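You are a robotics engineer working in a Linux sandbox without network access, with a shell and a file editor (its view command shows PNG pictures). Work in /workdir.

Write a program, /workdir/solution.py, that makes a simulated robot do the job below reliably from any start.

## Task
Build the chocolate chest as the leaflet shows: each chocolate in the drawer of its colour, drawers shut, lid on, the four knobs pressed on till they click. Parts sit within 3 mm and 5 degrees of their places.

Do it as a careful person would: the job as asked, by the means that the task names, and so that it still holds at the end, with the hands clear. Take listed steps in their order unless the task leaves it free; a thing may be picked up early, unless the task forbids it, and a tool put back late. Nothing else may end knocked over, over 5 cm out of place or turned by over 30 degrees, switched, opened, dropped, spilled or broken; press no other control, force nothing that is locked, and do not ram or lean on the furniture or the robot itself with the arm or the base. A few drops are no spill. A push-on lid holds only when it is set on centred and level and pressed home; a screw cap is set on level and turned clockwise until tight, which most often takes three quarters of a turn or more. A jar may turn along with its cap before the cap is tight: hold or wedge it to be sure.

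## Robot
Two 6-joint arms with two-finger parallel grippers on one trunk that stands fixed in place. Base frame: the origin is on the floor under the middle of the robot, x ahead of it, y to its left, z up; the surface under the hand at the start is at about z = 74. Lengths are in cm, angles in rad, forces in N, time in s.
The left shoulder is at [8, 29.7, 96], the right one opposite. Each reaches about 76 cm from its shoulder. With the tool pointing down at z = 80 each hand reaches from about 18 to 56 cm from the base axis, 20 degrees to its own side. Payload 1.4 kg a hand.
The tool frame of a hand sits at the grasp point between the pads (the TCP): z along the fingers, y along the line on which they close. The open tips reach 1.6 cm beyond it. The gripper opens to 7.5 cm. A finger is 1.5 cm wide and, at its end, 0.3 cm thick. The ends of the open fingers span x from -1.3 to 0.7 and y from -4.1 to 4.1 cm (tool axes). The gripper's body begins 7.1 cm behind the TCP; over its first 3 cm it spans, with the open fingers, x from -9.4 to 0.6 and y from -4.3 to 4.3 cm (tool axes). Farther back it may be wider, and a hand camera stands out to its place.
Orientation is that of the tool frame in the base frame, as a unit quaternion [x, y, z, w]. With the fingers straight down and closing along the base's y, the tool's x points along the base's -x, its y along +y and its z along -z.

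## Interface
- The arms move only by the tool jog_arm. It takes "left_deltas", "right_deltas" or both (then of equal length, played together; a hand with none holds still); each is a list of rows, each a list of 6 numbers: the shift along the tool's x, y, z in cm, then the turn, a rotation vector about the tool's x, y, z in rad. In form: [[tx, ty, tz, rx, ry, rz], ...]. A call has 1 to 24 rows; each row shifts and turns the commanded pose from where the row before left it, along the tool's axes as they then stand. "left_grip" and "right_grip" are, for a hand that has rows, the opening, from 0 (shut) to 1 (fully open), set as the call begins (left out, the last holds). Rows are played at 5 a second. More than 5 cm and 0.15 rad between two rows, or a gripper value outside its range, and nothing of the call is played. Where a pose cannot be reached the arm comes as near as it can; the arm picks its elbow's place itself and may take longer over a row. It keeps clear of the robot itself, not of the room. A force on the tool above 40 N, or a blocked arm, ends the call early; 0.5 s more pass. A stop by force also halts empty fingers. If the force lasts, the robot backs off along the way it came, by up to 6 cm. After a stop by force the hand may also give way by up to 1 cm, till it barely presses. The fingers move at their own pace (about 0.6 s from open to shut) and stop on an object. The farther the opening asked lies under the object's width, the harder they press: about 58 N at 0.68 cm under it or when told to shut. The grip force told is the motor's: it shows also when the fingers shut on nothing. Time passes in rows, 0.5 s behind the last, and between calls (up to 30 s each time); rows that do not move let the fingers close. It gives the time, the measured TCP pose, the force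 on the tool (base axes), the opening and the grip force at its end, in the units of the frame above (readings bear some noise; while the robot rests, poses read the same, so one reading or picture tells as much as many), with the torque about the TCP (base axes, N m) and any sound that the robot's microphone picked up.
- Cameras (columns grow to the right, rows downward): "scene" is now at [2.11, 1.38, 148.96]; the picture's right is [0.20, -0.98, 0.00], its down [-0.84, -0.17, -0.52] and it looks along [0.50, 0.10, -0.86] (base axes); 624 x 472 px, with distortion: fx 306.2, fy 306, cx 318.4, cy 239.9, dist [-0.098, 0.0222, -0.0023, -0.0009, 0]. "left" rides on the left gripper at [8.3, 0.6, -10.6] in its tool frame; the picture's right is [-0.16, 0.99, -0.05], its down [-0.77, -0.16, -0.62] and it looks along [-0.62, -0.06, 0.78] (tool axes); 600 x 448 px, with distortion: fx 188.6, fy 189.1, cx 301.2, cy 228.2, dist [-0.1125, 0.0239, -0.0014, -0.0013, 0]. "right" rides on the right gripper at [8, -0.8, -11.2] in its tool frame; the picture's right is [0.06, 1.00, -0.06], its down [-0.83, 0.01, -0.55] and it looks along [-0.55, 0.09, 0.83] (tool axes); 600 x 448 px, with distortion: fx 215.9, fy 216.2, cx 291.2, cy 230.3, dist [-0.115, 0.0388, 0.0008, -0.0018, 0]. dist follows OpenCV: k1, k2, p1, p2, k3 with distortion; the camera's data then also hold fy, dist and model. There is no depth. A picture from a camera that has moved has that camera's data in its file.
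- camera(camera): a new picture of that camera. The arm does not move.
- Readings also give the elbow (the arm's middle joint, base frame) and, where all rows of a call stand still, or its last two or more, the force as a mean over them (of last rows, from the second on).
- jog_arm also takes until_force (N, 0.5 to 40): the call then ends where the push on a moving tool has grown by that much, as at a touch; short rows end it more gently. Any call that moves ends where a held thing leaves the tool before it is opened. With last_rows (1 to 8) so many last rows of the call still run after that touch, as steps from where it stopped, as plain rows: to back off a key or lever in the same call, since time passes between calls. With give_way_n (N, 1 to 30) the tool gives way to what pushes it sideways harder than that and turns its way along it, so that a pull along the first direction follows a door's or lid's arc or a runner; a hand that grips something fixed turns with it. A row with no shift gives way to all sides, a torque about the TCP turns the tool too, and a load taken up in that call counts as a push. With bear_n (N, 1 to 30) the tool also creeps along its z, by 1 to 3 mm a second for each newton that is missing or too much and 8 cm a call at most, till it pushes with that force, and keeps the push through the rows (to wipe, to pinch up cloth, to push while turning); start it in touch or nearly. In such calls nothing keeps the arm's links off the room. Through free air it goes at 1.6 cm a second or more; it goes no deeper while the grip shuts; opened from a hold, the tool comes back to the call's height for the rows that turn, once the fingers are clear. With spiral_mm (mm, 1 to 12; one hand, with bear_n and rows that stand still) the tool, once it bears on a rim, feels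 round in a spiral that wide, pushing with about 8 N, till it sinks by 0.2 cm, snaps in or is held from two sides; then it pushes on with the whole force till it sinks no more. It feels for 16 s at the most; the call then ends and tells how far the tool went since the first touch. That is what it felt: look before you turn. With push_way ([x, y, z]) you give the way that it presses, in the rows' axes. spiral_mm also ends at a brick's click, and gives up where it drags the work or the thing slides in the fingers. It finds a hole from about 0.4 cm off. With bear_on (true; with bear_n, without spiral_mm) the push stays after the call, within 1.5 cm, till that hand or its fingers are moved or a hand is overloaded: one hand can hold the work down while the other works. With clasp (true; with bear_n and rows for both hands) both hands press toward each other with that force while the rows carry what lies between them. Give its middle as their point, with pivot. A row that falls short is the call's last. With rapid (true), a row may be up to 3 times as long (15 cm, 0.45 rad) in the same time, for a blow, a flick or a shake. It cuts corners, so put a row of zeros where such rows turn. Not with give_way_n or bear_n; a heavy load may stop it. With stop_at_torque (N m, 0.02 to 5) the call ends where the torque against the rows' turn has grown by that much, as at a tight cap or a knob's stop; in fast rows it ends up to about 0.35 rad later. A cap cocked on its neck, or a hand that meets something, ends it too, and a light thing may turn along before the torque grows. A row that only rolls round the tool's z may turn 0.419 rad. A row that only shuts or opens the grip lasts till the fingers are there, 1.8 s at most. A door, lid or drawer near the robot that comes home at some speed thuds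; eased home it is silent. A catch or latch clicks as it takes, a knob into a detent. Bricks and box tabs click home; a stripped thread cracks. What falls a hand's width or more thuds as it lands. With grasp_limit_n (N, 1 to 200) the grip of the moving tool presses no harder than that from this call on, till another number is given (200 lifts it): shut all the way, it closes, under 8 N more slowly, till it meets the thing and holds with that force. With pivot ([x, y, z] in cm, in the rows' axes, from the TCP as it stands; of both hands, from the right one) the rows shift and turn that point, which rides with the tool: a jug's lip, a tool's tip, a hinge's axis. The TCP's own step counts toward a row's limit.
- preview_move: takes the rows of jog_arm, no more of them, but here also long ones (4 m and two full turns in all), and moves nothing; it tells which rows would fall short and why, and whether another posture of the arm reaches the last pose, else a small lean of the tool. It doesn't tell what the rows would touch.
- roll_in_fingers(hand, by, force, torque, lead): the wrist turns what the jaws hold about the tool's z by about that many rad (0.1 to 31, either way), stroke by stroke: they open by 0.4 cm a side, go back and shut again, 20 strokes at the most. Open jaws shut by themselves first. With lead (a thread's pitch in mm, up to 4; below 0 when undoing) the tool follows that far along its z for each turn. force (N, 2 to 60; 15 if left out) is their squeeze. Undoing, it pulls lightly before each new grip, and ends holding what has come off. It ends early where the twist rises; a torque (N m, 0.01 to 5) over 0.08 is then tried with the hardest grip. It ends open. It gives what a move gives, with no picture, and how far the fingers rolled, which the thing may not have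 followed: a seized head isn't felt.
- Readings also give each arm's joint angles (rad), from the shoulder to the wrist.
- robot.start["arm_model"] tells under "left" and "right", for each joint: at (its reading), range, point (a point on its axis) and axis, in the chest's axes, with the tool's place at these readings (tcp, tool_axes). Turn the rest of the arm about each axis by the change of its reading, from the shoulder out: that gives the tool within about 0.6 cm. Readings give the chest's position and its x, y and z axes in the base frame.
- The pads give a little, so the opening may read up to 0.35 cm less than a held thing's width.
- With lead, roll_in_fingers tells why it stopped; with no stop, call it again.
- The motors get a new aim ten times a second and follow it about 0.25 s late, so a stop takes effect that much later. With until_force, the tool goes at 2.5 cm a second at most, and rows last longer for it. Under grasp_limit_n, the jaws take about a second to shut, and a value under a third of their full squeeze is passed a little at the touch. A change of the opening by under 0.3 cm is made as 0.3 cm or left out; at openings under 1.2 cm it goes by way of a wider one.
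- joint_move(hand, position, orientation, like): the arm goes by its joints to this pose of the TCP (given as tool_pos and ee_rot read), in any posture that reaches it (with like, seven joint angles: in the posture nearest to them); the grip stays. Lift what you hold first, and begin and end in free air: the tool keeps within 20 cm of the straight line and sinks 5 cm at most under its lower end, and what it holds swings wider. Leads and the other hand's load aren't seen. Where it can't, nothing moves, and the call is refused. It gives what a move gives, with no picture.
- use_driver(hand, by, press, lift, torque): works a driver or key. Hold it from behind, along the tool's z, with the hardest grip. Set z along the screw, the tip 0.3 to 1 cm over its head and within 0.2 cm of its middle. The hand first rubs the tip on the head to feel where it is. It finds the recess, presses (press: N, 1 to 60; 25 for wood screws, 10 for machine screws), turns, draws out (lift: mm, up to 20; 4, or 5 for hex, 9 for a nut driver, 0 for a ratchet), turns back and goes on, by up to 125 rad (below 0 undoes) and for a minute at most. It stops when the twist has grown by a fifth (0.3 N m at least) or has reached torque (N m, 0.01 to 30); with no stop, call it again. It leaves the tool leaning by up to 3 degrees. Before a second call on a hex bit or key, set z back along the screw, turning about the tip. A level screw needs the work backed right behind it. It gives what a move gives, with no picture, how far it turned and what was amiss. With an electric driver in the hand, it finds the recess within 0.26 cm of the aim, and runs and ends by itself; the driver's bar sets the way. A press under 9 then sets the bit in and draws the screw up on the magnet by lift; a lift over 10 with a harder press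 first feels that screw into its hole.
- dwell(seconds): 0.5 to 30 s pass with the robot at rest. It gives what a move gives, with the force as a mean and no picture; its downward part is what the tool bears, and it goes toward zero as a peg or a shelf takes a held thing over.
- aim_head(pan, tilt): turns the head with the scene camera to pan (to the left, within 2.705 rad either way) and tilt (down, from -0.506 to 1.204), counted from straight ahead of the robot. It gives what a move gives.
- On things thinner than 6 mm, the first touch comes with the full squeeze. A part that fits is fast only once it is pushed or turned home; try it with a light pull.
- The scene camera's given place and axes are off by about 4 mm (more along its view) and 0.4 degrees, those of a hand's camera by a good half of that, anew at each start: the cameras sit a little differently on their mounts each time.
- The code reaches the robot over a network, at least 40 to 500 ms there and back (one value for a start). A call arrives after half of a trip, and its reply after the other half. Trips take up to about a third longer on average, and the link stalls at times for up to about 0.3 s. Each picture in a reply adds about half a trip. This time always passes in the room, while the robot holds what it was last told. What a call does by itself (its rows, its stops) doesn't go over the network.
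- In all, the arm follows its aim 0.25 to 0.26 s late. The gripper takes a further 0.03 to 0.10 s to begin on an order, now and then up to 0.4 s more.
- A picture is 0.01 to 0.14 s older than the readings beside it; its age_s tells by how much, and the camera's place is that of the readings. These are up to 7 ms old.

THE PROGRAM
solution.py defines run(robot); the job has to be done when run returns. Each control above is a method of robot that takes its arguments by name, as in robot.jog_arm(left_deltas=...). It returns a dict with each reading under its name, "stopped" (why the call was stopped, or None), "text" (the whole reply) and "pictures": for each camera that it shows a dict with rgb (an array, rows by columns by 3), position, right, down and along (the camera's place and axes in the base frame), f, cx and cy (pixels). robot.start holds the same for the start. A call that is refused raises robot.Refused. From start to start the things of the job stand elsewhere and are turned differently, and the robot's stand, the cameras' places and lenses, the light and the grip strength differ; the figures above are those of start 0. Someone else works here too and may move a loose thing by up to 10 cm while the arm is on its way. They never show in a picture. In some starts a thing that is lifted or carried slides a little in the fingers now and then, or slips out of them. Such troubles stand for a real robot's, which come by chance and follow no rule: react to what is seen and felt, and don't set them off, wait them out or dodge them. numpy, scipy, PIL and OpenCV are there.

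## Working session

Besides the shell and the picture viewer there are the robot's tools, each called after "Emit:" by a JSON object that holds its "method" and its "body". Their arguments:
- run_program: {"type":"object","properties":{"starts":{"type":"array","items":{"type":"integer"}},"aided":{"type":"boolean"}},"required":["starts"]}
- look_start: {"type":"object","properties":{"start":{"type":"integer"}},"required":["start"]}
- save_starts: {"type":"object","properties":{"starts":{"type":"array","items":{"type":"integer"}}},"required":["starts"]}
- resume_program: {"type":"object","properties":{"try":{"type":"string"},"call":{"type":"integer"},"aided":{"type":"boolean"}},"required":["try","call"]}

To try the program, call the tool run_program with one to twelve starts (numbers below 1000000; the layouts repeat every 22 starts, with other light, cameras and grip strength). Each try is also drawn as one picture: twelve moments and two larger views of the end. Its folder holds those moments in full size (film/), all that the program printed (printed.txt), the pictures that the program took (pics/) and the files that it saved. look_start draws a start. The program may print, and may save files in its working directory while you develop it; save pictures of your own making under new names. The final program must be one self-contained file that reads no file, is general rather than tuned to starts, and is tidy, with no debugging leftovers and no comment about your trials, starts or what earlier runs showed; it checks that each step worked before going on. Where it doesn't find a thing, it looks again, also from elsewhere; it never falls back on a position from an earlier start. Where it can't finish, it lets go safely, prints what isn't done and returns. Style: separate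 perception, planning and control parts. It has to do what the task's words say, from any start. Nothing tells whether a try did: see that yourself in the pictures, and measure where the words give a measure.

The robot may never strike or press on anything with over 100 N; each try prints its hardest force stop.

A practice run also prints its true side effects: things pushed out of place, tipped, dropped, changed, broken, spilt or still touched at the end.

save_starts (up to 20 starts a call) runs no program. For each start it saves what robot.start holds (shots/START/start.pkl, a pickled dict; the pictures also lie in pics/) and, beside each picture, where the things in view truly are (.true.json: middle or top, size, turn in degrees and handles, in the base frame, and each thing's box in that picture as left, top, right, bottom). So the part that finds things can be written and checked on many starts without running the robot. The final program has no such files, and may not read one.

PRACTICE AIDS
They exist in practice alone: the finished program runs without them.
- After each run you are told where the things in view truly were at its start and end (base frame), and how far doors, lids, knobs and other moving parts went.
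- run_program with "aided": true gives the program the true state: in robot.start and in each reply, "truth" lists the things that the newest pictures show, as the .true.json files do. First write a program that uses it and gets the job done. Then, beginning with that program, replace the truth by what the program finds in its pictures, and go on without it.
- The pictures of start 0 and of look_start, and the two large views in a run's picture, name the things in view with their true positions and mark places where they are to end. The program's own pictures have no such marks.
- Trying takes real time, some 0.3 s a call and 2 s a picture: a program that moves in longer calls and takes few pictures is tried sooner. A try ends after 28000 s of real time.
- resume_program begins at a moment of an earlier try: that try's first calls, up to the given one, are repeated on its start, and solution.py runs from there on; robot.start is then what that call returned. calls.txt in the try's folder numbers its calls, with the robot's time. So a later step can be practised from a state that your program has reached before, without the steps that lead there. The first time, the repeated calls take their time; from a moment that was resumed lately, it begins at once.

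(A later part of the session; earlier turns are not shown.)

```bash
cd /workdir && cat src/f_tracker.py src/g_search.py
```

```text
# =============================================================================
# Perception 3: fitting the models to a picture
# =============================================================================

TELLING = np.array([0.3, 0.5, 1, 1, 1, 1, 1, 1, 0, 0.6, 0, 0], np.float32)
FACING_SURE = 1.0
HALF_TURN = pose(R=rot_z(math.pi))


class View:
    """One picture, taken while the robot stood as the belief has it."""

    def __init__(self, belief, name, lens, shot):
        self.belief, self.name, self.lens = belief, name, lens
        self.told, self.image = camera_pose(shot), lens.develop(shot["rgb"])
        self.hsv = to_hsv(cv2.GaussianBlur(self.image, (0, 0), 0.7))
        self.cache, self.fits = {}, {}

    def camera(self):
        return self.belief.camera(self.name, self.told)

    def colour_map(self, colour, level=0):
        """Likeness to a colour, halved in size `level` times."""
        if (colour, level) not in self.cache:
            self.cache[colour, level] = (cv2.pyrDown(self.colour_map(colour, level - 1)) if level
                                         else likeness(self.hsv, colour))
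        return self.cache[colour, level]

    def bodies(self):
        """All that may show, as {thing: (shape, pose in the camera's frame, scale)}."""
        belief, back = self.belief, inv(self.camera()[0])
        placed = {part: (part.shape, back @ belief.pose(part), belief.scale)
                  for part in belief.located()}
        for hand in HANDS:
            for i, (shape, T, _) in enumerate(belief.robot_bodies(hand)):
                if i == 0 or hand != self.name:
                    placed[(hand, i) if i else hand] = (shape, back @ T, 1)
        return placed

    def stage(self, placed):
        return Stage(self.lens, placed, inv(self.camera()[0]) @ pose(Z * (self.belief.table + MAT)))

    def confirms(self, part):
        return part in self.fits and self.fits[part].good

    def denies(self, part):
        return part in self.fits and not self.fits[part].good and self.fits[part].shown > 0.35


def may_hide(body, other_body):
    (a, near), (b, far) = ((apply(T, s.middle * k), s.radius * k) for s, T, k in (body, other_body))
    cones = sum(math.asin(r / norm(c)) if r < norm(c) else math.pi for c, r in ((a, near), (b, far)))
    return math.acos(np.clip(unit(a) @ unit(b), -1, 1)) < cones + 0.1


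class Fit:
    """Fits one body to a view. `spread` is the covariance of its twist and growth."""

    def __init__(self, view, body, others, spread):
        self.view, self.body, self.spread = view, body, spread
        self.others = [b for b in others if may_hide(body, b)]
        self.mat = inv(view.camera()[0]) @ pose(Z * (view.belief.table + MAT))
        self.change = np.zeros(7)
        self.good, self.support, self.fill, self.shown = False, 0.0, 0.0, 0.0
        if not self.trace():
            return
        doubt = self.doubt()
        if doubt > 2.0:
            self.lock_on(doubt)
            if not self.trace():
                return
        if doubt > 1.0:
            self.snap(5)
            self.snap(4)
            if not self.trace():
                return
        self.snap(3)
        self.snap(2)
        self.judge()

    def placed(self):
        shape, T, scale = self.body
        return shape, twist(self.change[:6]) @ T, scale * (1 + self.change[6])

    def trace(self):
        shape, T, _ = self.placed()
        lens = self.view.lens
        self.zoom = lens.f / max(norm(apply(T, shape.middle)), 8.0)
        self.stage = Stage(lens, [self.placed()] + self.others, self.mat)
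        self.outline = self.stage.outline(0, np.clip(self.zoom * shape.radius / 20, 1.2, 5.0))
        self.traced_at = self.change.copy()
        self.motion = pixel_jacobian(lens, self.outline.points, T[:3, 3])
        self.across = np.einsum("ni,nik->nk", self.outline.normals, self.motion)
        return len(self.across) >= 8

    def doubt(self):
        return math.sqrt(np.mean(np.sum(self.across @ self.spread * self.across, axis=1)))

    def lock_on(self, doubt):
        """A random search, from blurred to sharp, for the pose that puts the colours right."""
        pick = slice(None, None, len(self.across) // 90 + 1)
        o, rng = self.outline, np.random.default_rng(0)
        top = int(np.clip(math.log2(min(doubt, self.zoom * self.body[0].radius / 2)), 1, 4))
        spread, prior = self.spread * 2, np.linalg.pinv(self.spread, hermitian=True)
        for level in np.round(np.linspace(top, 0, 6)).astype(int):
            values, vectors = np.linalg.eigh(spread)
            trials = self.change + rng.normal(size=(300, 7)) * np.sqrt(abs(values)) @ vectors.T
            pixels = (o.pixels[pick] + np.einsum("nik,mk->mni", self.motion[pick], trials))
            pixels, score = pixels / 2 ** level, 0
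            for colour in np.unique([o.before[pick], o.after[pick]]):
                sign = (o.after[pick] == colour) * 1.0 - (o.before[pick] == colour)
                if TELLING[colour] and sign.any():
                    step, at = (o.normals[pick] * sign[:, None])[sign != 0] * 1.2, pixels[:, sign != 0]
                    chart = self.view.colour_map(colour, level)
                    score = score + TELLING[colour] * (sample(chart, at + step)
                                                       - 0.8 * sample(chart, at - step)).sum(axis=1)
            score = score / pixels.shape[1] - 0.002 * np.sum(trials @ prior * trials, axis=1)
            best = trials[np.argsort(-score)[:24]]
            self.change, spread = best[:10].mean(axis=0), np.cov(best.T) + 0.08 * spread

    def snap(self, reach):
        """Pull the outline onto the nearest fitting edges."""
        moved = SimpleNamespace(**vars(self.outline))
        moved.pixels = moved.pixels + self.motion @ (self.change - self.traced_at)
        offsets, quality = match_edges(self.view.image, moved, reach)
        J, aim = self.across, offsets + self.across @ self.change
        weight = min(1.0, 1.5 / math.sqrt(len(J))) / (0.4 ** 2 + (0.02 * self.zoom) ** 2)
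        for width in (reach * 0.7, reach * 0.5, reach * 0.4, reach * 0.4):
            w = weight * quality / (1 + ((aim - J @ self.change) / width) ** 2) ** 2
            self.information, self.pull = J.T * w @ J, J.T * w @ aim
            self.change = self.spread @ np.linalg.solve(
                np.eye(7) + self.information @ self.spread, self.pull)
        self.matched = (quality > 0.25) & (abs(aim - J @ self.change) < 0.8 + 0.02 * self.zoom)

    def judge(self):
        """Share of the edges found, share of the surface in the right colour, share unhidden."""
        stage, count = self.stage, len(self.body[0].solids)
        low = np.maximum(stage.low[:count].min(axis=0), -200)
        high = np.minimum(stage.high[:count].max(axis=0), np.add(stage.lens.size, 200))
        pixels = low + (high - low) * (np.mgrid[:18, :18].reshape(2, -1).T + 0.5) / 18
        shown = stage.cast(pixels)[1]
        own = (stage.body[shown] == 0) & lookup(stage.lens.valid, pixels)
        alone = Stage(stage.lens, stage.placed[:1], self.mat).cast(pixels)[1] >= 0
        colours = stage.colours[shown[own]]
        fit = likeness(lookup(self.view.hsv, pixels[own]), colours)
        self.fill = (fit * TELLING[colours]).sum() / max(TELLING[colours].sum(), 1e-6)
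        self.fill = min(1.0, self.fill + 0.15 * self.body[0].is_round.all())
        self.shown = own.sum() / max(alone.sum(), 1)
        sure = np.where(self.outline.polarity == 0, 1.0, 0.3)
        self.support = (self.matched * sure).sum() / sure.sum()
        self.good = self.support > 0.45 and self.fill > 0.5 and self.support + self.fill > 1.2

    def surprise(self, spread):
        """How badly the fit goes with a tighter spread (a chi-square)."""
        free = self.change
        bound = spread @ np.linalg.solve(np.eye(7) + self.information @ spread, self.pull)
        return (bound @ (self.pull - self.information @ bound)
                + (free - bound) @ (2 * self.pull - self.information @ (free + bound)))


def relative(view, thing):
    """How a thing's twist in the camera's frame, and its growth, depend on the state."""
    belief, (camera, camera_J) = view.belief, view.camera()
    growth = belief.columns("scale", [[isinstance(thing, Part) / belief.scale]])
    return np.vstack([adjoint(inv(camera)) @ (belief.frame(thing)[1] - camera_J), growth])


def freedom(part):
    return ON_TABLE if part.parent is None else ANY_WAY


def check_facing(view, drawer):
    """Weigh which end of a drawer shows the gold peg, and turn the model round if need be."""
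    placed = view.bodies()
    _, T, scale = placed[drawer]
    lens, stage = view.lens, view.stage(list(placed.values()))
    for sign, end in ((1, T), (-1, T @ HALF_TURN)):
        peg = apply(end, (PEG[:3, 3] - Y * 0.3) * scale)
        face = apply(end, (PEG[:3, 3] + [(x, -0.02, z) for x in (-1.5, 1.5) for z in (-0.5, 0, 0.5)])
                     * scale)
        points = np.vstack([peg, face])
        size = 0.4 * lens.f / peg[2]
        if (-unit(peg) @ -end[:3, 1] < 0.25 or size < 2.2 or not lens.sees(points).all()
                or (stage.cast(lens.project(points))[0] < points[:, 2] - 0.8).any()):
            continue
        spots = lens.project(peg) + np.mgrid[-3:4, -3:4].T * size / 5
        plain = np.median(sample(view.image, lens.project(face)[None])[0], axis=0)
        basis = np.c_[plain, unit(np.array([1.0, 0.8, 0.35])) * norm(plain)]
        gold = np.linalg.lstsq(basis, sample(view.image, spots).reshape(-1, 3).T, rcond=None)[0][1]
        drawer.facing += sign * np.clip((gold.max() - 0.28) / 0.15, -1, 1) * min(size / 3, 2)
    if drawer.facing < 0:
        drawer.local, drawer.facing = drawer.local @ HALF_TURN, -drawer.facing


def track_part(view, part, slack):
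    """Fit a part that may have shifted by about `slack`, and update the belief."""
    belief, J, placed = view.belief, relative(view, part), view.bodies()
    kin_seen = any(view.confirms(kin) for kin in belief.family(part.root()))
    movers = {part} if kin_seen else {part, part.root()}
    spread = J @ belief.cov @ J.T
    loose = np.hstack([J[:, belief.slots[m]] * freedom(m) * slack for m in movers])
    fit = Fit(view, placed.pop(part), list(placed.values()), spread * 1.5 + loose @ loose.T)
    if fit.good:
        if fit.surprise(spread) > 16:
            for mover in movers:
                belief.loosen(mover, freedom(mover) * max(slack, 0.2))
        belief.update(J, fit.information, fit.pull)
        if part.kind == "drawer" and part.facing < 3 * FACING_SURE:
            check_facing(view, part)
    view.fits[part] = fit
    return fit.good


def track_fingers(view):
    """The hand's own fingers tell how its camera sits on the bracket."""
    belief, J, placed = view.belief, relative(view, view.name), view.bodies()
    fit = Fit(view, placed.pop(view.name), list(placed.values()), J @ belief.cov @ J.T)
    if fit.good:
        belief.update(J, fit.information * 0.3, fit.pull * 0.3)
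    view.fits[view.name] = fit


def track(view, focus=(), most=7):
    """Update the belief by the parts in focus and the other parts that show best."""
    belief, placed = view.belief, view.bodies()
    sizes = {}
    for part in belief.located():
        shape, T, scale = placed[part]
        points = apply(T, shape.skin[::len(shape.skin) // 40 + 1] * scale)
        share = view.lens.sees(points).mean()
        if shape.traced.any() and share > (0.1 if part in focus else 0.5):
            sizes[part] = share * shape.radius / norm(points.mean(axis=0))
    for rank, part in enumerate(sorted(sizes, key=sizes.get, reverse=True)):
        if part in focus:
            track_part(view, part, 0.08) or track_part(view, part, 0.7)
        elif rank < most:
            track_part(view, part, 0.04)


# =============================================================================
# Perception 4: finding parts anywhere on the table, and reading the leaflet
# =============================================================================

QUARTER = math.pi / 2
TIPPED = {"drawer": [rot_y(QUARTER), rot_y(-QUARTER), rot_x(-QUARTER), rot_y(math.pi)],
          "shelf": [rot_x(QUARTER), rot_x(math.pi)],
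          "divider": [rot_y(QUARTER)],
          "chocolate": [rot_x(QUARTER)],
          "knob": [rot_x(QUARTER - 0.14)]}


def resting(part, R, scale, height=0.0):
    """The pose over the table's origin in which the part, turned by R, just touches it."""
    turned_skin = part.shape.skin @ R.T * scale
    middle = R @ part.shape.middle * scale
    return pose((-middle[0], -middle[1], height - turned_skin[:, 2].min()), R)


def on_level(view, pixels, height):
    """Where the pixels' rays meet the level `height` above the table."""
    camera = view.camera()[0]
    rays = view.lens.rays(pixels) @ camera[:3, :3].T
    drop = view.belief.table + height - camera[2, 3]
    return camera[:3, 3] + rays * drop / np.minimum(rays[..., 2:], -1e-3)


def table_outline(view):
    """The corners of the green table top, as far as the view shows it."""
    green = view.colour_map(COLOUR["table"], 1) * view.lens.valid[::2, ::2] > 0.6
    green = cv2.morphologyEx(green.astype("u1"), cv2.MORPH_OPEN, np.ones((3, 3), "u1"))
    brightness = view.hsv[::2, ::2, 2]
    green &= brightness > 0.55 * (brightness * green).sum() / (green.sum() + 1)
    _, labels, stats, _ = cv2.connectedComponentsWithStats(green)
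    areas = stats[1:, cv2.CC_STAT_AREA]
    large = np.isin(labels, 1 + np.nonzero(areas > areas.sum() / 20)[0])
    spots = on_level(view, np.argwhere(large)[:, ::-1] * 2, 0)[:, :2]
    spots = np.vstack([spots[norm(spots - WORK_AREA.mean(axis=0), axis=1) < 70], WORK_AREA])
    return cv2.convexHull(spots.astype("f4"))


def inside(outline, point):
    return cv2.pointPolygonTest(outline, (float(point[0]), float(point[1])), True)


def blobs(view, colour, placed, join=0):
    """Middles and areas of the patches of a colour that no known body accounts for."""
    known = np.zeros(view.image.shape[:2], "u1")
    for shape, T, scale in placed:
        for piece in shape.solids:
            if piece.colour == colour or piece.colour >= COLOUR["wood"]:
                corners = apply(T, piece.corners * scale)
                if (corners[:, 2] > NEAR).sum() > 2:
                    pixels = view.lens.project(corners[corners[:, 2] > NEAR])
                    cv2.fillConvexPoly(known, cv2.convexHull(pixels.round().astype("i4")), 1)
    mask = (view.colour_map(colour) > 0.5) & view.lens.valid
    mask = (mask & (cv2.dilate(known, np.ones((3, 3), "u1")) == 0)).astype("u1")
    mask = cv2.morphologyEx(mask, cv2.MORPH_CLOSE if join > 0 else cv2.MORPH_OPEN,
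                            np.ones((abs(join) + 1,) * 2, "u1"))
    _, _, stats, middles = cv2.connectedComponentsWithStats(mask)
    return middles[1:], stats[1:, cv2.CC_STAT_AREA]


def match_shapes(view, pieces, colour, others, poses, middle):
    """Slide the outline of `pieces` at each pose over the picture; gives overlaps and poses."""
    lens, back, scale = view.lens, inv(view.camera()[0]), view.belief.scale
    centre, depth = lens.project(apply(back, middle)), apply(back, middle)[2]
    corners = np.vstack([apply(back @ T, pieces[0][0].boxes.reshape(-1, 3) * scale) for T in poses])
    if corners[:, 2].min() < NEAR:
        return []
    step = max(abs(lens.project(corners) - centre).max() / 13, 0.4)
    level = int(np.clip(math.log2(step) + 0.3, 0, 4))
    window, patch = (centre + np.mgrid[-n:n + 1, -n:n + 1].T * step for n in (27, 17))
    near = [b for b in others if may_hide((pieces[0][0], back @ poses[0], 2 * scale), b)]
    stage = view.stage(near or others[:1])
    distance, shown = (a.reshape(55, 55) for a in stage.cast(window.reshape(-1, 2))[:2])
    open_view = ((distance > depth) & lookup(lens.valid, window)).astype("f4")
    bare = open_view * (shown < 0)
    mat = bare * sample(view.colour_map(COLOUR["table"], level), window / 2 ** level)
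    charts, found = {}, []

    def overlap(chart, mask):
        return cv2.matchTemplate(chart, mask.astype("f4"), cv2.TM_CCORR)

    for T in poses:
        model = view.stage([(shape, back @ T @ local, scale) for shape, local in pieces])
        colours = model.colours[model.cast(patch.reshape(-1, 2))[1]].reshape(35, 35)
        weights = np.where(colours == COLOUR["table"], 0, TELLING[colours])
        hits = 0
        for c in {colour, *np.unique(colours[weights > 0])}:
            if c not in charts:
                charts[c] = (sample(view.colour_map(c, level), window / 2 ** level) * open_view
                             * (stage.colours[shown] != c))
            hits = hits + overlap(charts[c], weights * (colours == c))
        body = (colours != COLOUR["table"]).astype("u1")
        rim = (cv2.dilate(body, np.ones((9, 9), "u1")) - body) * TELLING[colour]
        score = hits / (overlap(0.3 + 0.7 * open_view, weights) + overlap(charts[colour], rim) + 1)
        score *= overlap(mat, rim) >= 0.25 * overlap(bare, rim) - 4
        _, best, _, place = cv2.minMaxLoc(score)
        spot = on_level(view, centre + (np.array(place) - 10) * step, middle[2] - view.belief.table)
        found.append((best, shifted(T, spot - middle)))
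    return found


def find(view, part, table, turns=(np.eye(3),), height=0.0, least=0.45):
    """Search a view for a part that rests on the table in one of the given ways."""
    belief, scale = view.belief, view.belief.scale
    pieces = [(kin.shape, inv(belief.pose(part)) @ belief.pose(kin)) for kin in belief.family(part)]
    if height:
        pieces.append((shape_of("stand"), pose(-Z * height)))
    part.located = False
    others, back = list(view.bodies().values()), inv(view.camera()[0])
    join = {"carcass": 6, "lid": 6, "shelf": -3}.get(part.kind, 0)
    size = np.prod((part.shape.high - part.shape.low).clip(1.5) * scale) ** (1 / 3)
    matches = []
    for pixel, area in zip(*blobs(view, part.colour, others, join)):
        for R in turns:
            rise = apply(resting(part, R, scale, height), part.shape.middle * scale)[2]
            middle = on_level(view, pixel, rise)
            share = area / (size * view.lens.f / apply(back, middle)[2]) ** 2
            if area < 6 or not 0.1 < share < 6 or inside(table, middle) < -1:
                continue
            yaws = [0] if part.is_round and abs(R[2, 2]) > 0.99 else np.arange(24) * math.pi / 12
            if part.kind in ("lid", "shelf", "divider", "drawer") and abs(R[2, 2]) > 0.99:
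                yaws = yaws[:12]
            poses = [shifted(resting(part, rot_z(yaw) @ R, scale, height), middle - Z * rise)
                     for yaw in yaws]
            matches += match_shapes(view, pieces, part.colour, others, poses, middle)
    best, most = None, 0
    for overlap, T in sorted(matches, key=lambda match: -match[0])[:6]:
        if overlap < least:
            break
        loose = np.vstack([adjoint(back @ pose(T[:3, 3])) * [0.6, 0.6, 0.3, 0.01, 0.01, 0.12],
                           np.zeros(6)])
        spread = loose @ loose.T + np.diag([0] * 6 + [belief.cov[0, 0]])
        fit = Fit(view, (part.shape, back @ T, scale),
                  others + [(shape, back @ T @ local, scale) for shape, local in pieces[1:]], spread)
        if fit.good and overlap + fit.support + fit.fill > most:
            best, most = inv(back) @ fit.placed()[1], overlap + fit.support + fit.fill
            foot = on_level(view, view.lens.project(apply(back, best[:3, 3])), T[2, 3] - belief.table)
            best = pose(foot - Z * belief.table, rot_z(yaw_of(best @ inv(T))) @ T[:3, :3])
    if best is not None:
        lean = np.array([0, 0, 0.06, 0.04, 0.04, 0]) * (height > 0)
        belief.put(part, None, best, np.array([1, 1, 0, 0, 0, 0.1]) + lean)
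        part.facing = 0.0
        track_part(view, part, 0.0)
    return part.located


# Where each bay's colour is printed, in cm to the right and up: the drawer in its panel, in that
# panel's list of parts, and its chocolate in the next panel's list.
LEAFLET_MARKS = ([(0, 0), (6.2, 5.4), (16.6, 5.4)], [(2.2, -1.0), (3.4, 5.4), (13.8, 5.4)],
                 [(-10.7, -7.6), (-4.1, -3.7), (6.3, -3.8)], [(-8.5, -8.5), (-6.9, -3.7), (3.5, -3.8)])


def read_leaflet(view):
    """How well each order of the colours over the bays fits the leaflet, from 0 to 1."""
    back, density = inv(view.camera()[0]), 2.5
    across, up = np.meshgrid(np.arange(-42, 42, 1 / density), np.arange(0, 45, 1 / density))
    points = np.dstack([across, up, 0 * up])
    votes = dict.fromkeys(itertools.permutations(FLAVOURS), 0.0)
    for distance, yaw in itertools.product((70, 77, 84, 91), np.linspace(-0.4, 0.4, 9)):
        sheet = pose((distance, 15, view.belief.table), rot_z(yaw) @ rot_y(0.4) @ np.c_[-Y, Z, -X])
        flat = sample(view.image, view.lens.project(apply(back @ sheet, points)))
        hsv = to_hsv(flat / cv2.medianBlur(flat.clip(1, 255).astype("u1"), 25) * 160)
        bays = [{} for _ in BAYS]
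        for flavour in FLAVOURS:
            chart = cv2.dilate(cv2.blur(likeness(hsv, COLOUR[flavour]), (3, 3)), None) + 0.05
            for bay, marks in zip(bays, LEAFLET_MARKS):
                bay[flavour] = np.prod([np.roll(chart, (-round(y * density), -round(x * density)),
                                                (0, 1)) for x, y in marks], axis=0)
        for a, b, c, d in votes:
            upper_row = cv2.dilate(bays[2][c] * bays[3][d], None, iterations=3)
            fit = float((bays[0][a] * bays[1][b] * upper_row).max()) ** (1 / 12)
            votes[a, b, c, d] = max(votes[a, b, c, d], fit)
    return votes
```

```bash
cd /workdir && cat src/h_planning.py src/j_control.py
```

```text
# =============================================================================
# Planning 1: room for the arms
# =============================================================================

MOUNTING_BOARD = (Shape([box("black", (-20, 13.5), (-50, 50), (85, 95)),
                         box("black", (-20, 9), (-25, 25), (0, 85))], 3.0), np.eye(4), 1)
PARKED = {hand: inverse(hand, pose((20, 48 * side, 97), tool_axes(rad(50) * side, rad(5))))
          for hand, side in zip(HANDS, (1, -1))}
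FULLY_OPEN = 7.5


def gap_between(a, b, limit):
    """The distance between two bodies, up to `limit`; below 0 where they overlap."""
    for (first, T, scale), (second, U, size) in ((a, b), (b, a)):
        points = apply(inv(U) @ T, first.skin * scale) / size
        reach = max(limit, 0) / size
        points = points[((points > second.low - reach) & (points < second.high + reach)).all(axis=1)]
        if len(points):
            depth = second.planes[..., :3] @ points.T + second.planes[..., 3:]
            limit = min(limit, depth.max(axis=1).min() * size)
    return limit


class Room:
    """What one arm has to keep clear of. `moved` gives other poses for parts, or None for gone."""

    def __init__(self, belief, hand, moved=None, with_other_arm=True):
        self.belief, self.hand = belief, hand
        poses = {part: belief.pose(part) for part in belief.located()}
        for part, T in (moved or {}).items():
            for kin in belief.family(part):
                poses[kin] = None if T is None else T @ inv(belief.pose(part)) @ belief.pose(kin)
        self.bodies = [(part.shape, T, belief.scale) for part, T in poses.items() if T is not None]
        self.bodies += [MOUNTING_BOARD] + belief.robot_bodies(other(hand)) * with_other_arm
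        self.middles = np.array([apply(T, shape.middle * k) for shape, T, k in self.bodies])
        self.radii = np.array([shape.radius * k for shape, _, k in self.bodies])

    def around(self, body, limit, table=True):
        shape, T, scale = body
        if table:
            limit = min(limit, (shape.skin @ T[2, :3]).min() * scale + T[2, 3] - self.belief.table)
        apart = norm(self.middles - apply(T, shape.middle * scale), axis=1) - self.radii
        for index in np.nonzero(apart < shape.radius * scale + limit)[0]:
            limit = gap_between(body, self.bodies[index], limit)
        return limit

    def clearance(self, q, gap, load=(), limit=1.5):
        """Room round the arm at motor angles q; camera and links need more than the fingers."""
        bodies = self.belief.robot_bodies(self.hand, q, gap)
        carried = [((shape, bodies[0][1] @ local, self.belief.scale), 0) for shape, local in load]
        for body, extra in [(bodies[0], 0), (bodies[1], 0.2), (bodies[-1], 0)] + carried:
            limit = self.around(body, limit + extra) - extra
            if limit < 0:
                break
        return limit

    def raised(self, q, height):
        """A posture with the tool higher up, leaning ahead if the arm is too short otherwise."""
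        T = forward(self.hand, q)
        for lean in (0, 0.15, 0.3, 0.5):
            R = rot_exp(-lean * rot_z(q[0])[:, 1]) @ T[:3, :3]
            higher = inverse(self.hand, pose(T[:3, 3] + Z * height, R), 0.02)
            if higher is not None and higher[2] > -1.1:
                return higher
        return q - np.eye(6)[1] * height / 40

    def route(self, start, goal, gap, load=()):
        """Postures to pass through, by straight moves of the joints."""
        ends = [self.clearance(q, gap, load) for q in (start, goal)]
        tools = [forward(self.hand, q) for q in (start, goal)]
        best, best_excess = None, -np.inf
        for level in (None, 8, 12, 16, 21, 27):
            way = [start, goal]
            if level:
                way[1:1] = [self.raised(q, max(self.belief.table + level - T[2, 3], 0))
                            for q, T in zip(way, tools)]
            excess = np.inf
            for a, b in zip(way, way[1:]):
                for q in np.linspace(a, b, int(abs(b - a) @ JOINT_LEVERS / 2.5) + 2)[1:]:
                    place = forward(self.hand, q)[:3, 3]
                    needed = min(1.4, *(end - 0.15 + 0.12 * norm(place - T[:3, 3])
                                        for end, T in zip(ends, tools)))
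                    excess = min(excess, self.clearance(q, gap, load) - needed)
                    if excess < best_excess:
                        break
            if excess >= 0:
                return way[1:]
            if excess > best_excess:
                best, best_excess = way[1:], excess
        return best


JOINT_LEVERS = np.array([45, 35, 30, 20, 15, 8])


def posture_cost(q):
    """Grows toward the joints' limits, a stretched elbow and a wrist bent far aside."""
    return (max(0, 0.3 - joint_room(q)) * 6 + max(0, -0.7 - q[2]) * 4
            + max(0, abs(q[4]) - 0.7) * 3 + 0.1 * abs(q[5]))


def posture(belief, hand, T, margin=0.05):
    q = belief.motors_for(hand, T, margin)
    return q if q is not None and q[2] > -1.2 + margin and abs(q[4]) < 1.3 else None


# =============================================================================
# Planning 2: grasps, and ways to get a part from one grasp to another
# =============================================================================

PAD_POINT = np.array([-0.1, PAD_MIDDLE, 0.85])


def pinches(style, points, closing, width, spare, pitches, cost=0.0):
    """Grasps that close along `closing` on each point, from above or pitched about that axis."""
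    for point, side, pitch in itertools.product(points, (1, -1), pitches):
        heading = math.atan2(-side * closing[0], side * closing[1])
        yield SimpleNamespace(style=style, point=np.array(point, float), width=width, spare=spare,
                              axes=tool_axes(heading, rad(pitch)), pitch=pitch, cost=cost)


@lru_cache(maxsize=None)
def grasps_of(kind):
    slopes = (-25, 0, 15, 30, 42)
    if kind == "carcass":
        sides = [(x, y, 7.9) for x in (-6.31, 6.31) for y in (-1.2, 1.0)]
        return [*pinches("wall", sides, X, 0.32, 2.5, slopes, 0.3),
                *pinches("wall", [(x, 3.66, 7.9) for x in (-3, 0, 3)], Y, 0.32, 2.5, slopes),
                *pinches("wall", [(x, 0, 8.95) for x in (-6.31, 6.31)], X, 0.32, 2.0, slopes, 2.3),
                *pinches("wall", [(0, 3.66, 8.95)], Y, 0.32, 2.0, slopes, 2.0)]
    if kind == "divider":
        return [*pinches("faces", [(0, y, 2.6) for y in (-1.6, 0, 1.6)], X, 0.28, 2.0, slopes),
                *pinches("ends", [(0, 0, 2.4)], Y, 6.44, 2.0, slopes, 1.0)]
    if kind == "drawer":
        return [*pinches("sides", [(0, y, 1.7) for y in (-2.5, 0, 2.5)], X, 5.33, 2.0, slopes + (36,)),
                *pinches("wall", [(x, 0, 2.3) for x in (-2.56, 2.56)], X, 0.2, 2.0, slopes, 0.7),
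                *pinches("wall", [(0, 3.28, 2.3)], Y, 0.2, 2.0, slopes, 0.7)]
    if kind == "shelf":
        return [*pinches("middle", [(0, y, 2.4) for y in (-1.2, 0, 1.2)], X, 0.72, 2.5, slopes),
                *pinches("wall", [(x, 0, 2.4) for x in (-5.97, 5.97)], X, 0.2, 2.0, slopes, 1.0),
                *pinches("ends", [(0, 0, 2.4)], Y, 6.42, 2.0, slopes, 1.5)]
    point, width, spare, slopes = {"lid": ((0, 0, 2.15), 4.0, 3.0, (0, 15, 30, 42)),
                                   "chocolate": ((0, 0, 1.3), 2.72, 1.8, (0, 10, 20, 30, 42)),
                                   "knob": ((0, 0, 1.2), 1.7, 1.8, (-42, 0, 20, 35, 45))}[kind]
    return [grasp for turn in np.arange(12) * math.pi / 12
            for grasp in pinches("round", [point], rot_z(turn) @ X, width, spare, slopes)]


def tool_in_part(grasp, scale):
    return pose(grasp.point * scale - grasp.axes @ PAD_POINT, grasp.axes)


def opening_for(grasp, scale):
    return min(grasp.width * scale + grasp.spare, FULLY_OPEN)


def backed_off(T, distance):
    return shifted(T, unit(Z - T[:3, 2]) * distance)


def grasp_cost(room, grasp, T, margin):
    """How awkward a grasp is with the part at T; None if it cannot be made."""
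    belief = room.belief
    tool = T @ tool_in_part(grasp, belief.scale)
    at, before = (posture(belief, room.hand, U, margin) for U in (tool, backed_off(tool, 3)))
    if at is None or before is None:
        return None
    opening = opening_for(grasp, belief.scale)
    if room.clearance(at, opening, limit=0.3) < 0.05:
        return None
    aside = room.around(belief.robot_bodies(room.hand, at, opening)[0], 0.6, table=False)
    above = room.clearance(before, opening, limit=0.6)
    if above < 0.1:
        return None
    return grasp.cost + max(posture_cost(at), posture_cost(before)) + 3 * (0.6 - min(aside, above))


def free_spots(belief, part, table, keep_out):
    """Places on the table with room for the part, spread apart, the roomiest first."""
    spots = np.mgrid[24:53:2, -30:50:2].reshape(2, -1).T.astype(float)
    crowd = np.vstack([apply(belief.pose(p), p.shape.skin[::7] * belief.scale)[:, :2]
                       for p in belief.located() if p.root() is not part] + [keep_out])
    size = norm((part.shape.high - part.shape.low)[:2]) * belief.scale / 2
    room = np.minimum(norm(spots[:, None] - crowd, axis=2).min(axis=1),
                      [inside(table, spot) - 3 for spot in spots]) - size
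    merit = np.minimum(room, 6) - 0.08 * norm(spots - (36, 12), axis=1)
    chosen = []
    for index in np.argsort(-merit):
        if room[index] > 1.2 and all(norm(spots[index] - spot) > 8 for spot, _ in chosen):
            chosen.append((spots[index], 0.3 * max(0, 5 - room[index])))
    return chosen[:7]


def plan_transfer(belief, part, end_cost, stations, avoid=()):
    """The cheapest way to a grasp that `end_cost(hand, grasp)` accepts.

    The part may be set down at `stations` (pose, cost) on the way. Gives the first leg as
    (hand, grasp, station pose or None if that grasp is the last), or None.
    """
    options = [(hand, grasp) for hand in HANDS for grasp in grasps_of(part.kind)]
    places = [(belief.pose(part), 0.0)] + list(stations)
    ending = np.array([np.inf if (c := end_cost(*option)) is None else c for option in options])
    costs = np.full((len(places), len(options)), np.inf)
    checked, rooms = set(), {}

    def estimate(place):
        for k, (hand, grasp) in enumerate(options):
            q = posture(belief, hand, places[place][0] @ tool_in_part(grasp, belief.scale))
            if q is not None:
                costs[place, k] = grasp.cost + posture_cost(q)

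    def check(place, k):
        hand, grasp = options[k]
        if (place, hand) not in rooms:
            rooms[place, hand] = Room(belief, hand, {part: places[place][0]}, False)
        cost = grasp_cost(rooms[place, hand], grasp, places[place][0], 0.14 if place else 0.05)
        failures = sum(h == hand and g is grasp for h, g in avoid)
        costs[place, k] = np.inf if cost is None else cost + 1.5 * failures
        checked.add((place, k))

    def cheapest():
        tolls = np.array([np.inf] + [4 + toll for _, toll in stations])[:, None]
        held, history = [costs[0]], []
        for _ in range(3):
            down = held[-1] + costs + tolls
            up = down.min(axis=1, keepdims=True) + costs
            history.append((down.argmin(axis=1), up.argmin(axis=0)))
            held.append(up.min(axis=0))
        total = np.array(held) + ending
        stops, k = np.unravel_index(total.argmin(), total.shape)
        steps = []
        for brought_by, taken_at in history[:stops][::-1]:
            place = taken_at[k]
            steps[:0] = [(place, brought_by[place]), (place, k)]
            k = brought_by[place]
        return total.min(), [(0, k)] + steps

    for batch in ([0], range(1, len(places))):
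        for place in batch:
            estimate(place)
        total, steps = cheapest()
        while total < np.inf and not checked.issuperset(steps):
            for step in set(steps) - checked:
                check(*step)
            total, steps = cheapest()
        if total < 4 + ending.min():
            break
    if total == np.inf:
        return None
    return *options[steps[0][1]], places[steps[1][0]][0] if len(steps) > 1 else None


def plan_view(belief, hand, target, distance, unlike=(), room_needed=3.0, along=None):
    """A posture from which the hand's camera sees a point, if wanted roughly along a line."""
    room, mount = Room(belief, hand), belief.mounts[hand]
    azimuth = math.atan2(*(target - ARM_BASE[hand])[1::-1])
    choices = []
    for turn, pitch, slant in itertools.product(range(-100, 101, 25), (-20, 0, 20, 40, 55), (8, 22)):
        R = tool_axes(azimuth + rad(turn), rad(pitch))
        sight = R @ rot_y(-rad(slant)) @ Z
        q = posture(belief, hand, pose(target - sight * distance - R @ mount[:3, 3], R), 0.1)
        if q is not None and sight[2] < -0.45 and (along is None or abs(sight @ along) > 0.5):
            sameness = sum(math.exp(-norm(q[3:] - seen[3:]) ** 2 / 0.6) for seen in unlike)
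            choices.append((posture_cost(q) + 0.2 * norm(q - belief.arms[hand].q) + 3 * sameness,
                            q, sight))
    for _, q, sight in sorted(choices, key=lambda choice: choice[0]):
        line = target - np.outer(np.arange(4, distance - 4, 0.25), sight)
        hidden = any((moved_planes(s.planes, T, k) @ np.c_[line, np.ones(len(line))].T).max(axis=1).min() < 0
                     for s, T, k in room.bodies if norm(apply(T, s.middle * k) - target) > 2)
        if not hidden and room.clearance(q, FULLY_OPEN, limit=room_needed + 0.1) > room_needed:
            return q
    return None


def work_zone(home, scale):
    """Points that cover the ground needed under and in front of the chest."""
    spots = np.mgrid[-9:9.1:1.5, -14:6.1:1, 0:1].reshape(3, -1).T
    return apply(home, spots * scale)[:, :2]


def in_the_way(belief, carcass, home):
    zone = work_zone(home, belief.scale)
    return [part for part in belief.located() if part.root() is not carcass and norm(
        apply(belief.pose(part), part.shape.skin[::7] * belief.scale)[:, None, :2] - zone, axis=2).min() < 1]


def plan_home(belief, carcass, table):
    """Where to build: within reach of both hands, the open front toward the left shoulder."""
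    choices = []
    for reach, bearing in itertools.product((39, 41, 43), np.radians(range(-58, -24, 4))):
        spot = ARM_BASE["left"] * (1, 1, 0) + rot_z(bearing)[:, 0] * reach + Z * belief.table
        home = pose(spot, rot_z(bearing - QUARTER))
        cost = (sum(9 if part.kind == "stand" else 1 for part in in_the_way(belief, carcass, home))
                + 0.1 * abs(reach - 41) + 0.3 * max(0, norm((spot - ARM_BASE["right"])[:2]) - 44)
                + 0.5 * abs(bearing + 0.75)
                + max(0, 3 - min(inside(table, corner) for corner in apply(home, carcass.shape.boxes[0]))))
        choices.append((cost, home))
    return min(choices, key=lambda choice: choice[0])[1]


# =============================================================================
# Control: soft joints with friction, steered by their readings and by sight
# =============================================================================

FRICTION_LEAD = np.array([5, 12, 8, 8, 7, 5]) / 1000
STOP_SCATTER = np.array([2.0, 2.0, 3.0, 3.0, 1.3, 2.0]) / 1000
JOINT_SETS = np.array(list(itertools.product((0.0, 1.0), repeat=6)))


def gauge(tool, points, axes, tolerance):
    """The matrix that turns a shift and turn of the tool into errors of points that it carries.

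    The errors are taken along `axes`, in units of `tolerance`.
    """
    return np.vstack([np.c_[axes.T, -axes.T @ skew(point - tool[:3, 3])] / np.reshape(tolerance, (-1, 1))
                      for point in points] + [np.eye(6)[3:] / 0.06])


def tool_gauge(tool, tolerance):
    return gauge(tool, apply(tool, [(0, -2, 1), (0, 2, 1), (-1, 0, -1)]), np.eye(3), tolerance)


class Arm:
    """One arm. It keeps the commanded pose, and learns how far each joint stops short of it."""

    def __init__(self, robot, belief, hand):
        self.robot, self.belief, self.hand = robot, belief, hand
        self.reply, self.sounds = robot.start, []
        self.aim, self.opening = self.q, belief.arms[hand].gap
        self.leads = {1: FRICTION_LEAD.copy(), -1: -FRICTION_LEAD}
        self.restate()

    @property
    def q(self):
        return self.belief.arms[self.hand].q

    @property
    def gap(self):
        return self.belief.arms[self.hand].gap

    @property
    def tool(self):
        return self.belief.pose(self.hand)

    @property
    def force(self):
        return np.array(self.reply.get(self.hand + "_mean force", self.reply[self.hand + "_ft_force"]))

    def held(self):
        return [part for part in self.belief.located() if part.root().parent == self.hand]

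    def take_in(self, reply):
        self.reply = reply
        self.belief.read(reply)

    def restate(self):
        """Set the commanded pose outright, so that program and robot agree on it."""
        T = forward(self.hand, np.clip(self.aim, JOINT_LOW + 0.01, JOINT_HIGH - 0.01))
        turn = rot_log(T[:3, :3])
        try:
            self.take_in(self.robot.joint_move(
                hand=self.hand, position=T[:3, 3].tolist(),
                orientation=[*(unit(turn) * math.sin(norm(turn) / 2)).tolist(), math.cos(norm(turn) / 2)]))
        except self.robot.Refused:
            self.aim = self.q

    def send(self, aims, opening=None, **options):
        """Play motor aims as rows; False if the robot stopped early."""
        if opening is not None:
            self.opening = opening
            options[self.hand + "_grip"] = float(np.clip(opening / FULLY_OPEN, 0, 1))
        for first in range(0, len(aims), 24):
            batch = aims[first:first + 24]
            poses = [forward(self.hand, q) for q in [self.aim, *batch]]
            rows = [untwist(inv(a) @ b).tolist() for a, b in zip(poses, poses[1:])]
            self.take_in(self.robot.jog_arm(**{self.hand + "_deltas": rows}, **options))
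            self.aim = batch[-1]
            if self.reply["stopped"]:
                self.aim = self.q
                self.restate()
                return False
        pressed = abs(self.aim - self.q) > 0.003
        self.belief.arms[self.hand].play[pressed] = np.sign(self.aim - self.q)[pressed]
        return True

    def steps(self, start, goal, step):
        """Even steps of the joints, each within `step` cm and the turn that a row allows."""
        for count in itertools.count(int(abs(goal - start).max() / 0.14) + 1):
            aims = np.linspace(start, goal, count + 1)
            poses = [forward(self.hand, q) for q in aims]
            if (np.array([separation(a, b) for a, b in zip(poses, poses[1:])]) < (step, 0.13)).all():
                return list(aims[1:])

    def sweep(self, postures, opening=None, step=3.2):
        """Pass through postures; if the robot stops on the way, go on more slowly."""
        for posture_ in postures:
            for slower in (1, 2, 3):
                aims = self.steps(self.aim, posture_, step / slower)
                last = posture_ is postures[-1]
                if last:
                    aims[-1:] = [posture_ + ([self.aim, *aims][-2] - posture_) * k for k in (0.3, 0, 0)]
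                if self.send(aims, opening):
                    break
            else:
                return False
        return True

    def travel(self, q, opening=None):
        held, back = self.held(), inv(self.tool)
        room = Room(self.belief, self.hand, dict.fromkeys(held))
        load = [(part.shape, back @ self.belief.pose(part)) for part in held]
        return self.sweep(room.route(self.q, q, max(self.gap, opening or 0), load), opening)

    def grip(self, opening, limit=200):
        return self.send([self.aim], opening, grasp_limit_n=limit)

    def motors(self, T):
        """Motor angles that truly bring the tool to T, with all known errors taken out."""
        q = self.belief.motors_for(self.hand, T, -0.02)
        if q is None:
            return None
        return q + self.belief[self.hand, "offset"] - self.belief.joint_error(self.hand, q)

    def glide(self, poses, step=0.6, care=None, rest=1, **options):
        """Move the tool along straight lines, leading each joint by its friction.

        `care` is a gauge of the errors that matter. Joints whose move would add more scatter
        than it removes error stay where they are.
        """
        belief, hand = self.belief, self.hand
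        path = [U for a, b in zip([self.tool, *poses], poses) for U in straight(a, b, step, 0.1)]
        targets = [self.motors(T) for T in [self.tool, *path]]
        if any(q is None for q in targets):
            return False
        moves = np.array(targets[1:]) - targets[0]
        active, wanted = self.choose_joints(moves, care)
        moves = (moves + np.outer(np.linspace(0, 1, len(moves) + 1)[1:], wanted - moves[-1])) * active
        play, start = belief.arms[hand].play, self.q
        way, furthest, aims = np.zeros(6), np.zeros(6), []
        for move in moves:
            turning = abs(move - furthest) > np.where(way == 0, 1e-5, 0.002)
            way = np.where(turning, np.sign(move - furthest), way)
            furthest = np.where((move - furthest) * way > 0, move, furthest)
            lead = (self.leads[1] * (1 + way) + self.leads[-1] * (1 - way)) / 2
            slack = -belief[hand, "play"] * (way - play) * abs(way)
            aims += self.steps(aims[-1] if aims else self.aim, start + move + slack + lead, 4.5)
        self.way = way * (abs(furthest) > 0)
        return self.send(aims + aims[-1:] * rest, **options)

    def choose_joints(self, moves, care):
        J = (tool_gauge(self.tool, 0.1) if care is None else care) @ jacobian(
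            self.hand, self.q + moves[-1] + self.belief[self.hand, "offset"])
        needed, choices = abs(moves).max(axis=0) > 0.02, []
        for active in JOINT_SETS[(JOINT_SETS >= needed).all(axis=1)]:
            wanted = moves[-1] * active
            wanted += np.linalg.solve((J * active).T @ (J * active) + np.eye(6) * 300,
                                      (J * active).T @ J @ (moves[-1] - wanted))
            miss = np.sum((J @ (wanted - moves[-1])) ** 2) + np.sum((J * active * STOP_SCATTER) ** 2)
            choices.append((miss + 1e3 * (not active.any()), active, wanted))
        return min(choices, key=lambda choice: choice[0])[1:]

    def glide_freely(self, poses, **options):
        """A glide through free air, which also shows how far the joints stop short."""
        start = self.q
        if not self.glide(poses, **options):
            return False
        for way, lead in self.leads.items():
            short = (self.aim - self.q) * way
            stuck = abs(self.q - start) < 0.0012
            seen = np.where(stuck, np.maximum(short, lead * way), short).clip(-0.01, 0.035)
            lead += 0.5 * (seen * way - lead) * (self.way == way)
        return True

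    def miss(self, T, care):
        """The largest error by a gauge, between the tool and T."""
        tool = self.tool
        return abs(care @ np.r_[T[:3, 3] - tool[:3, 3], rot_log(T[:3, :3] @ tool[:3, :3].T)]).max()

    def trim(self, T, care, tries=4):
        """Correct by the readings till the tool is at T, as the gauge has it."""
        for _ in range(tries):
            if self.miss(T, care) < 1 or not self.glide_freely([T], step=1.0, care=care):
                break
        return self.miss(T, care) < 1
```

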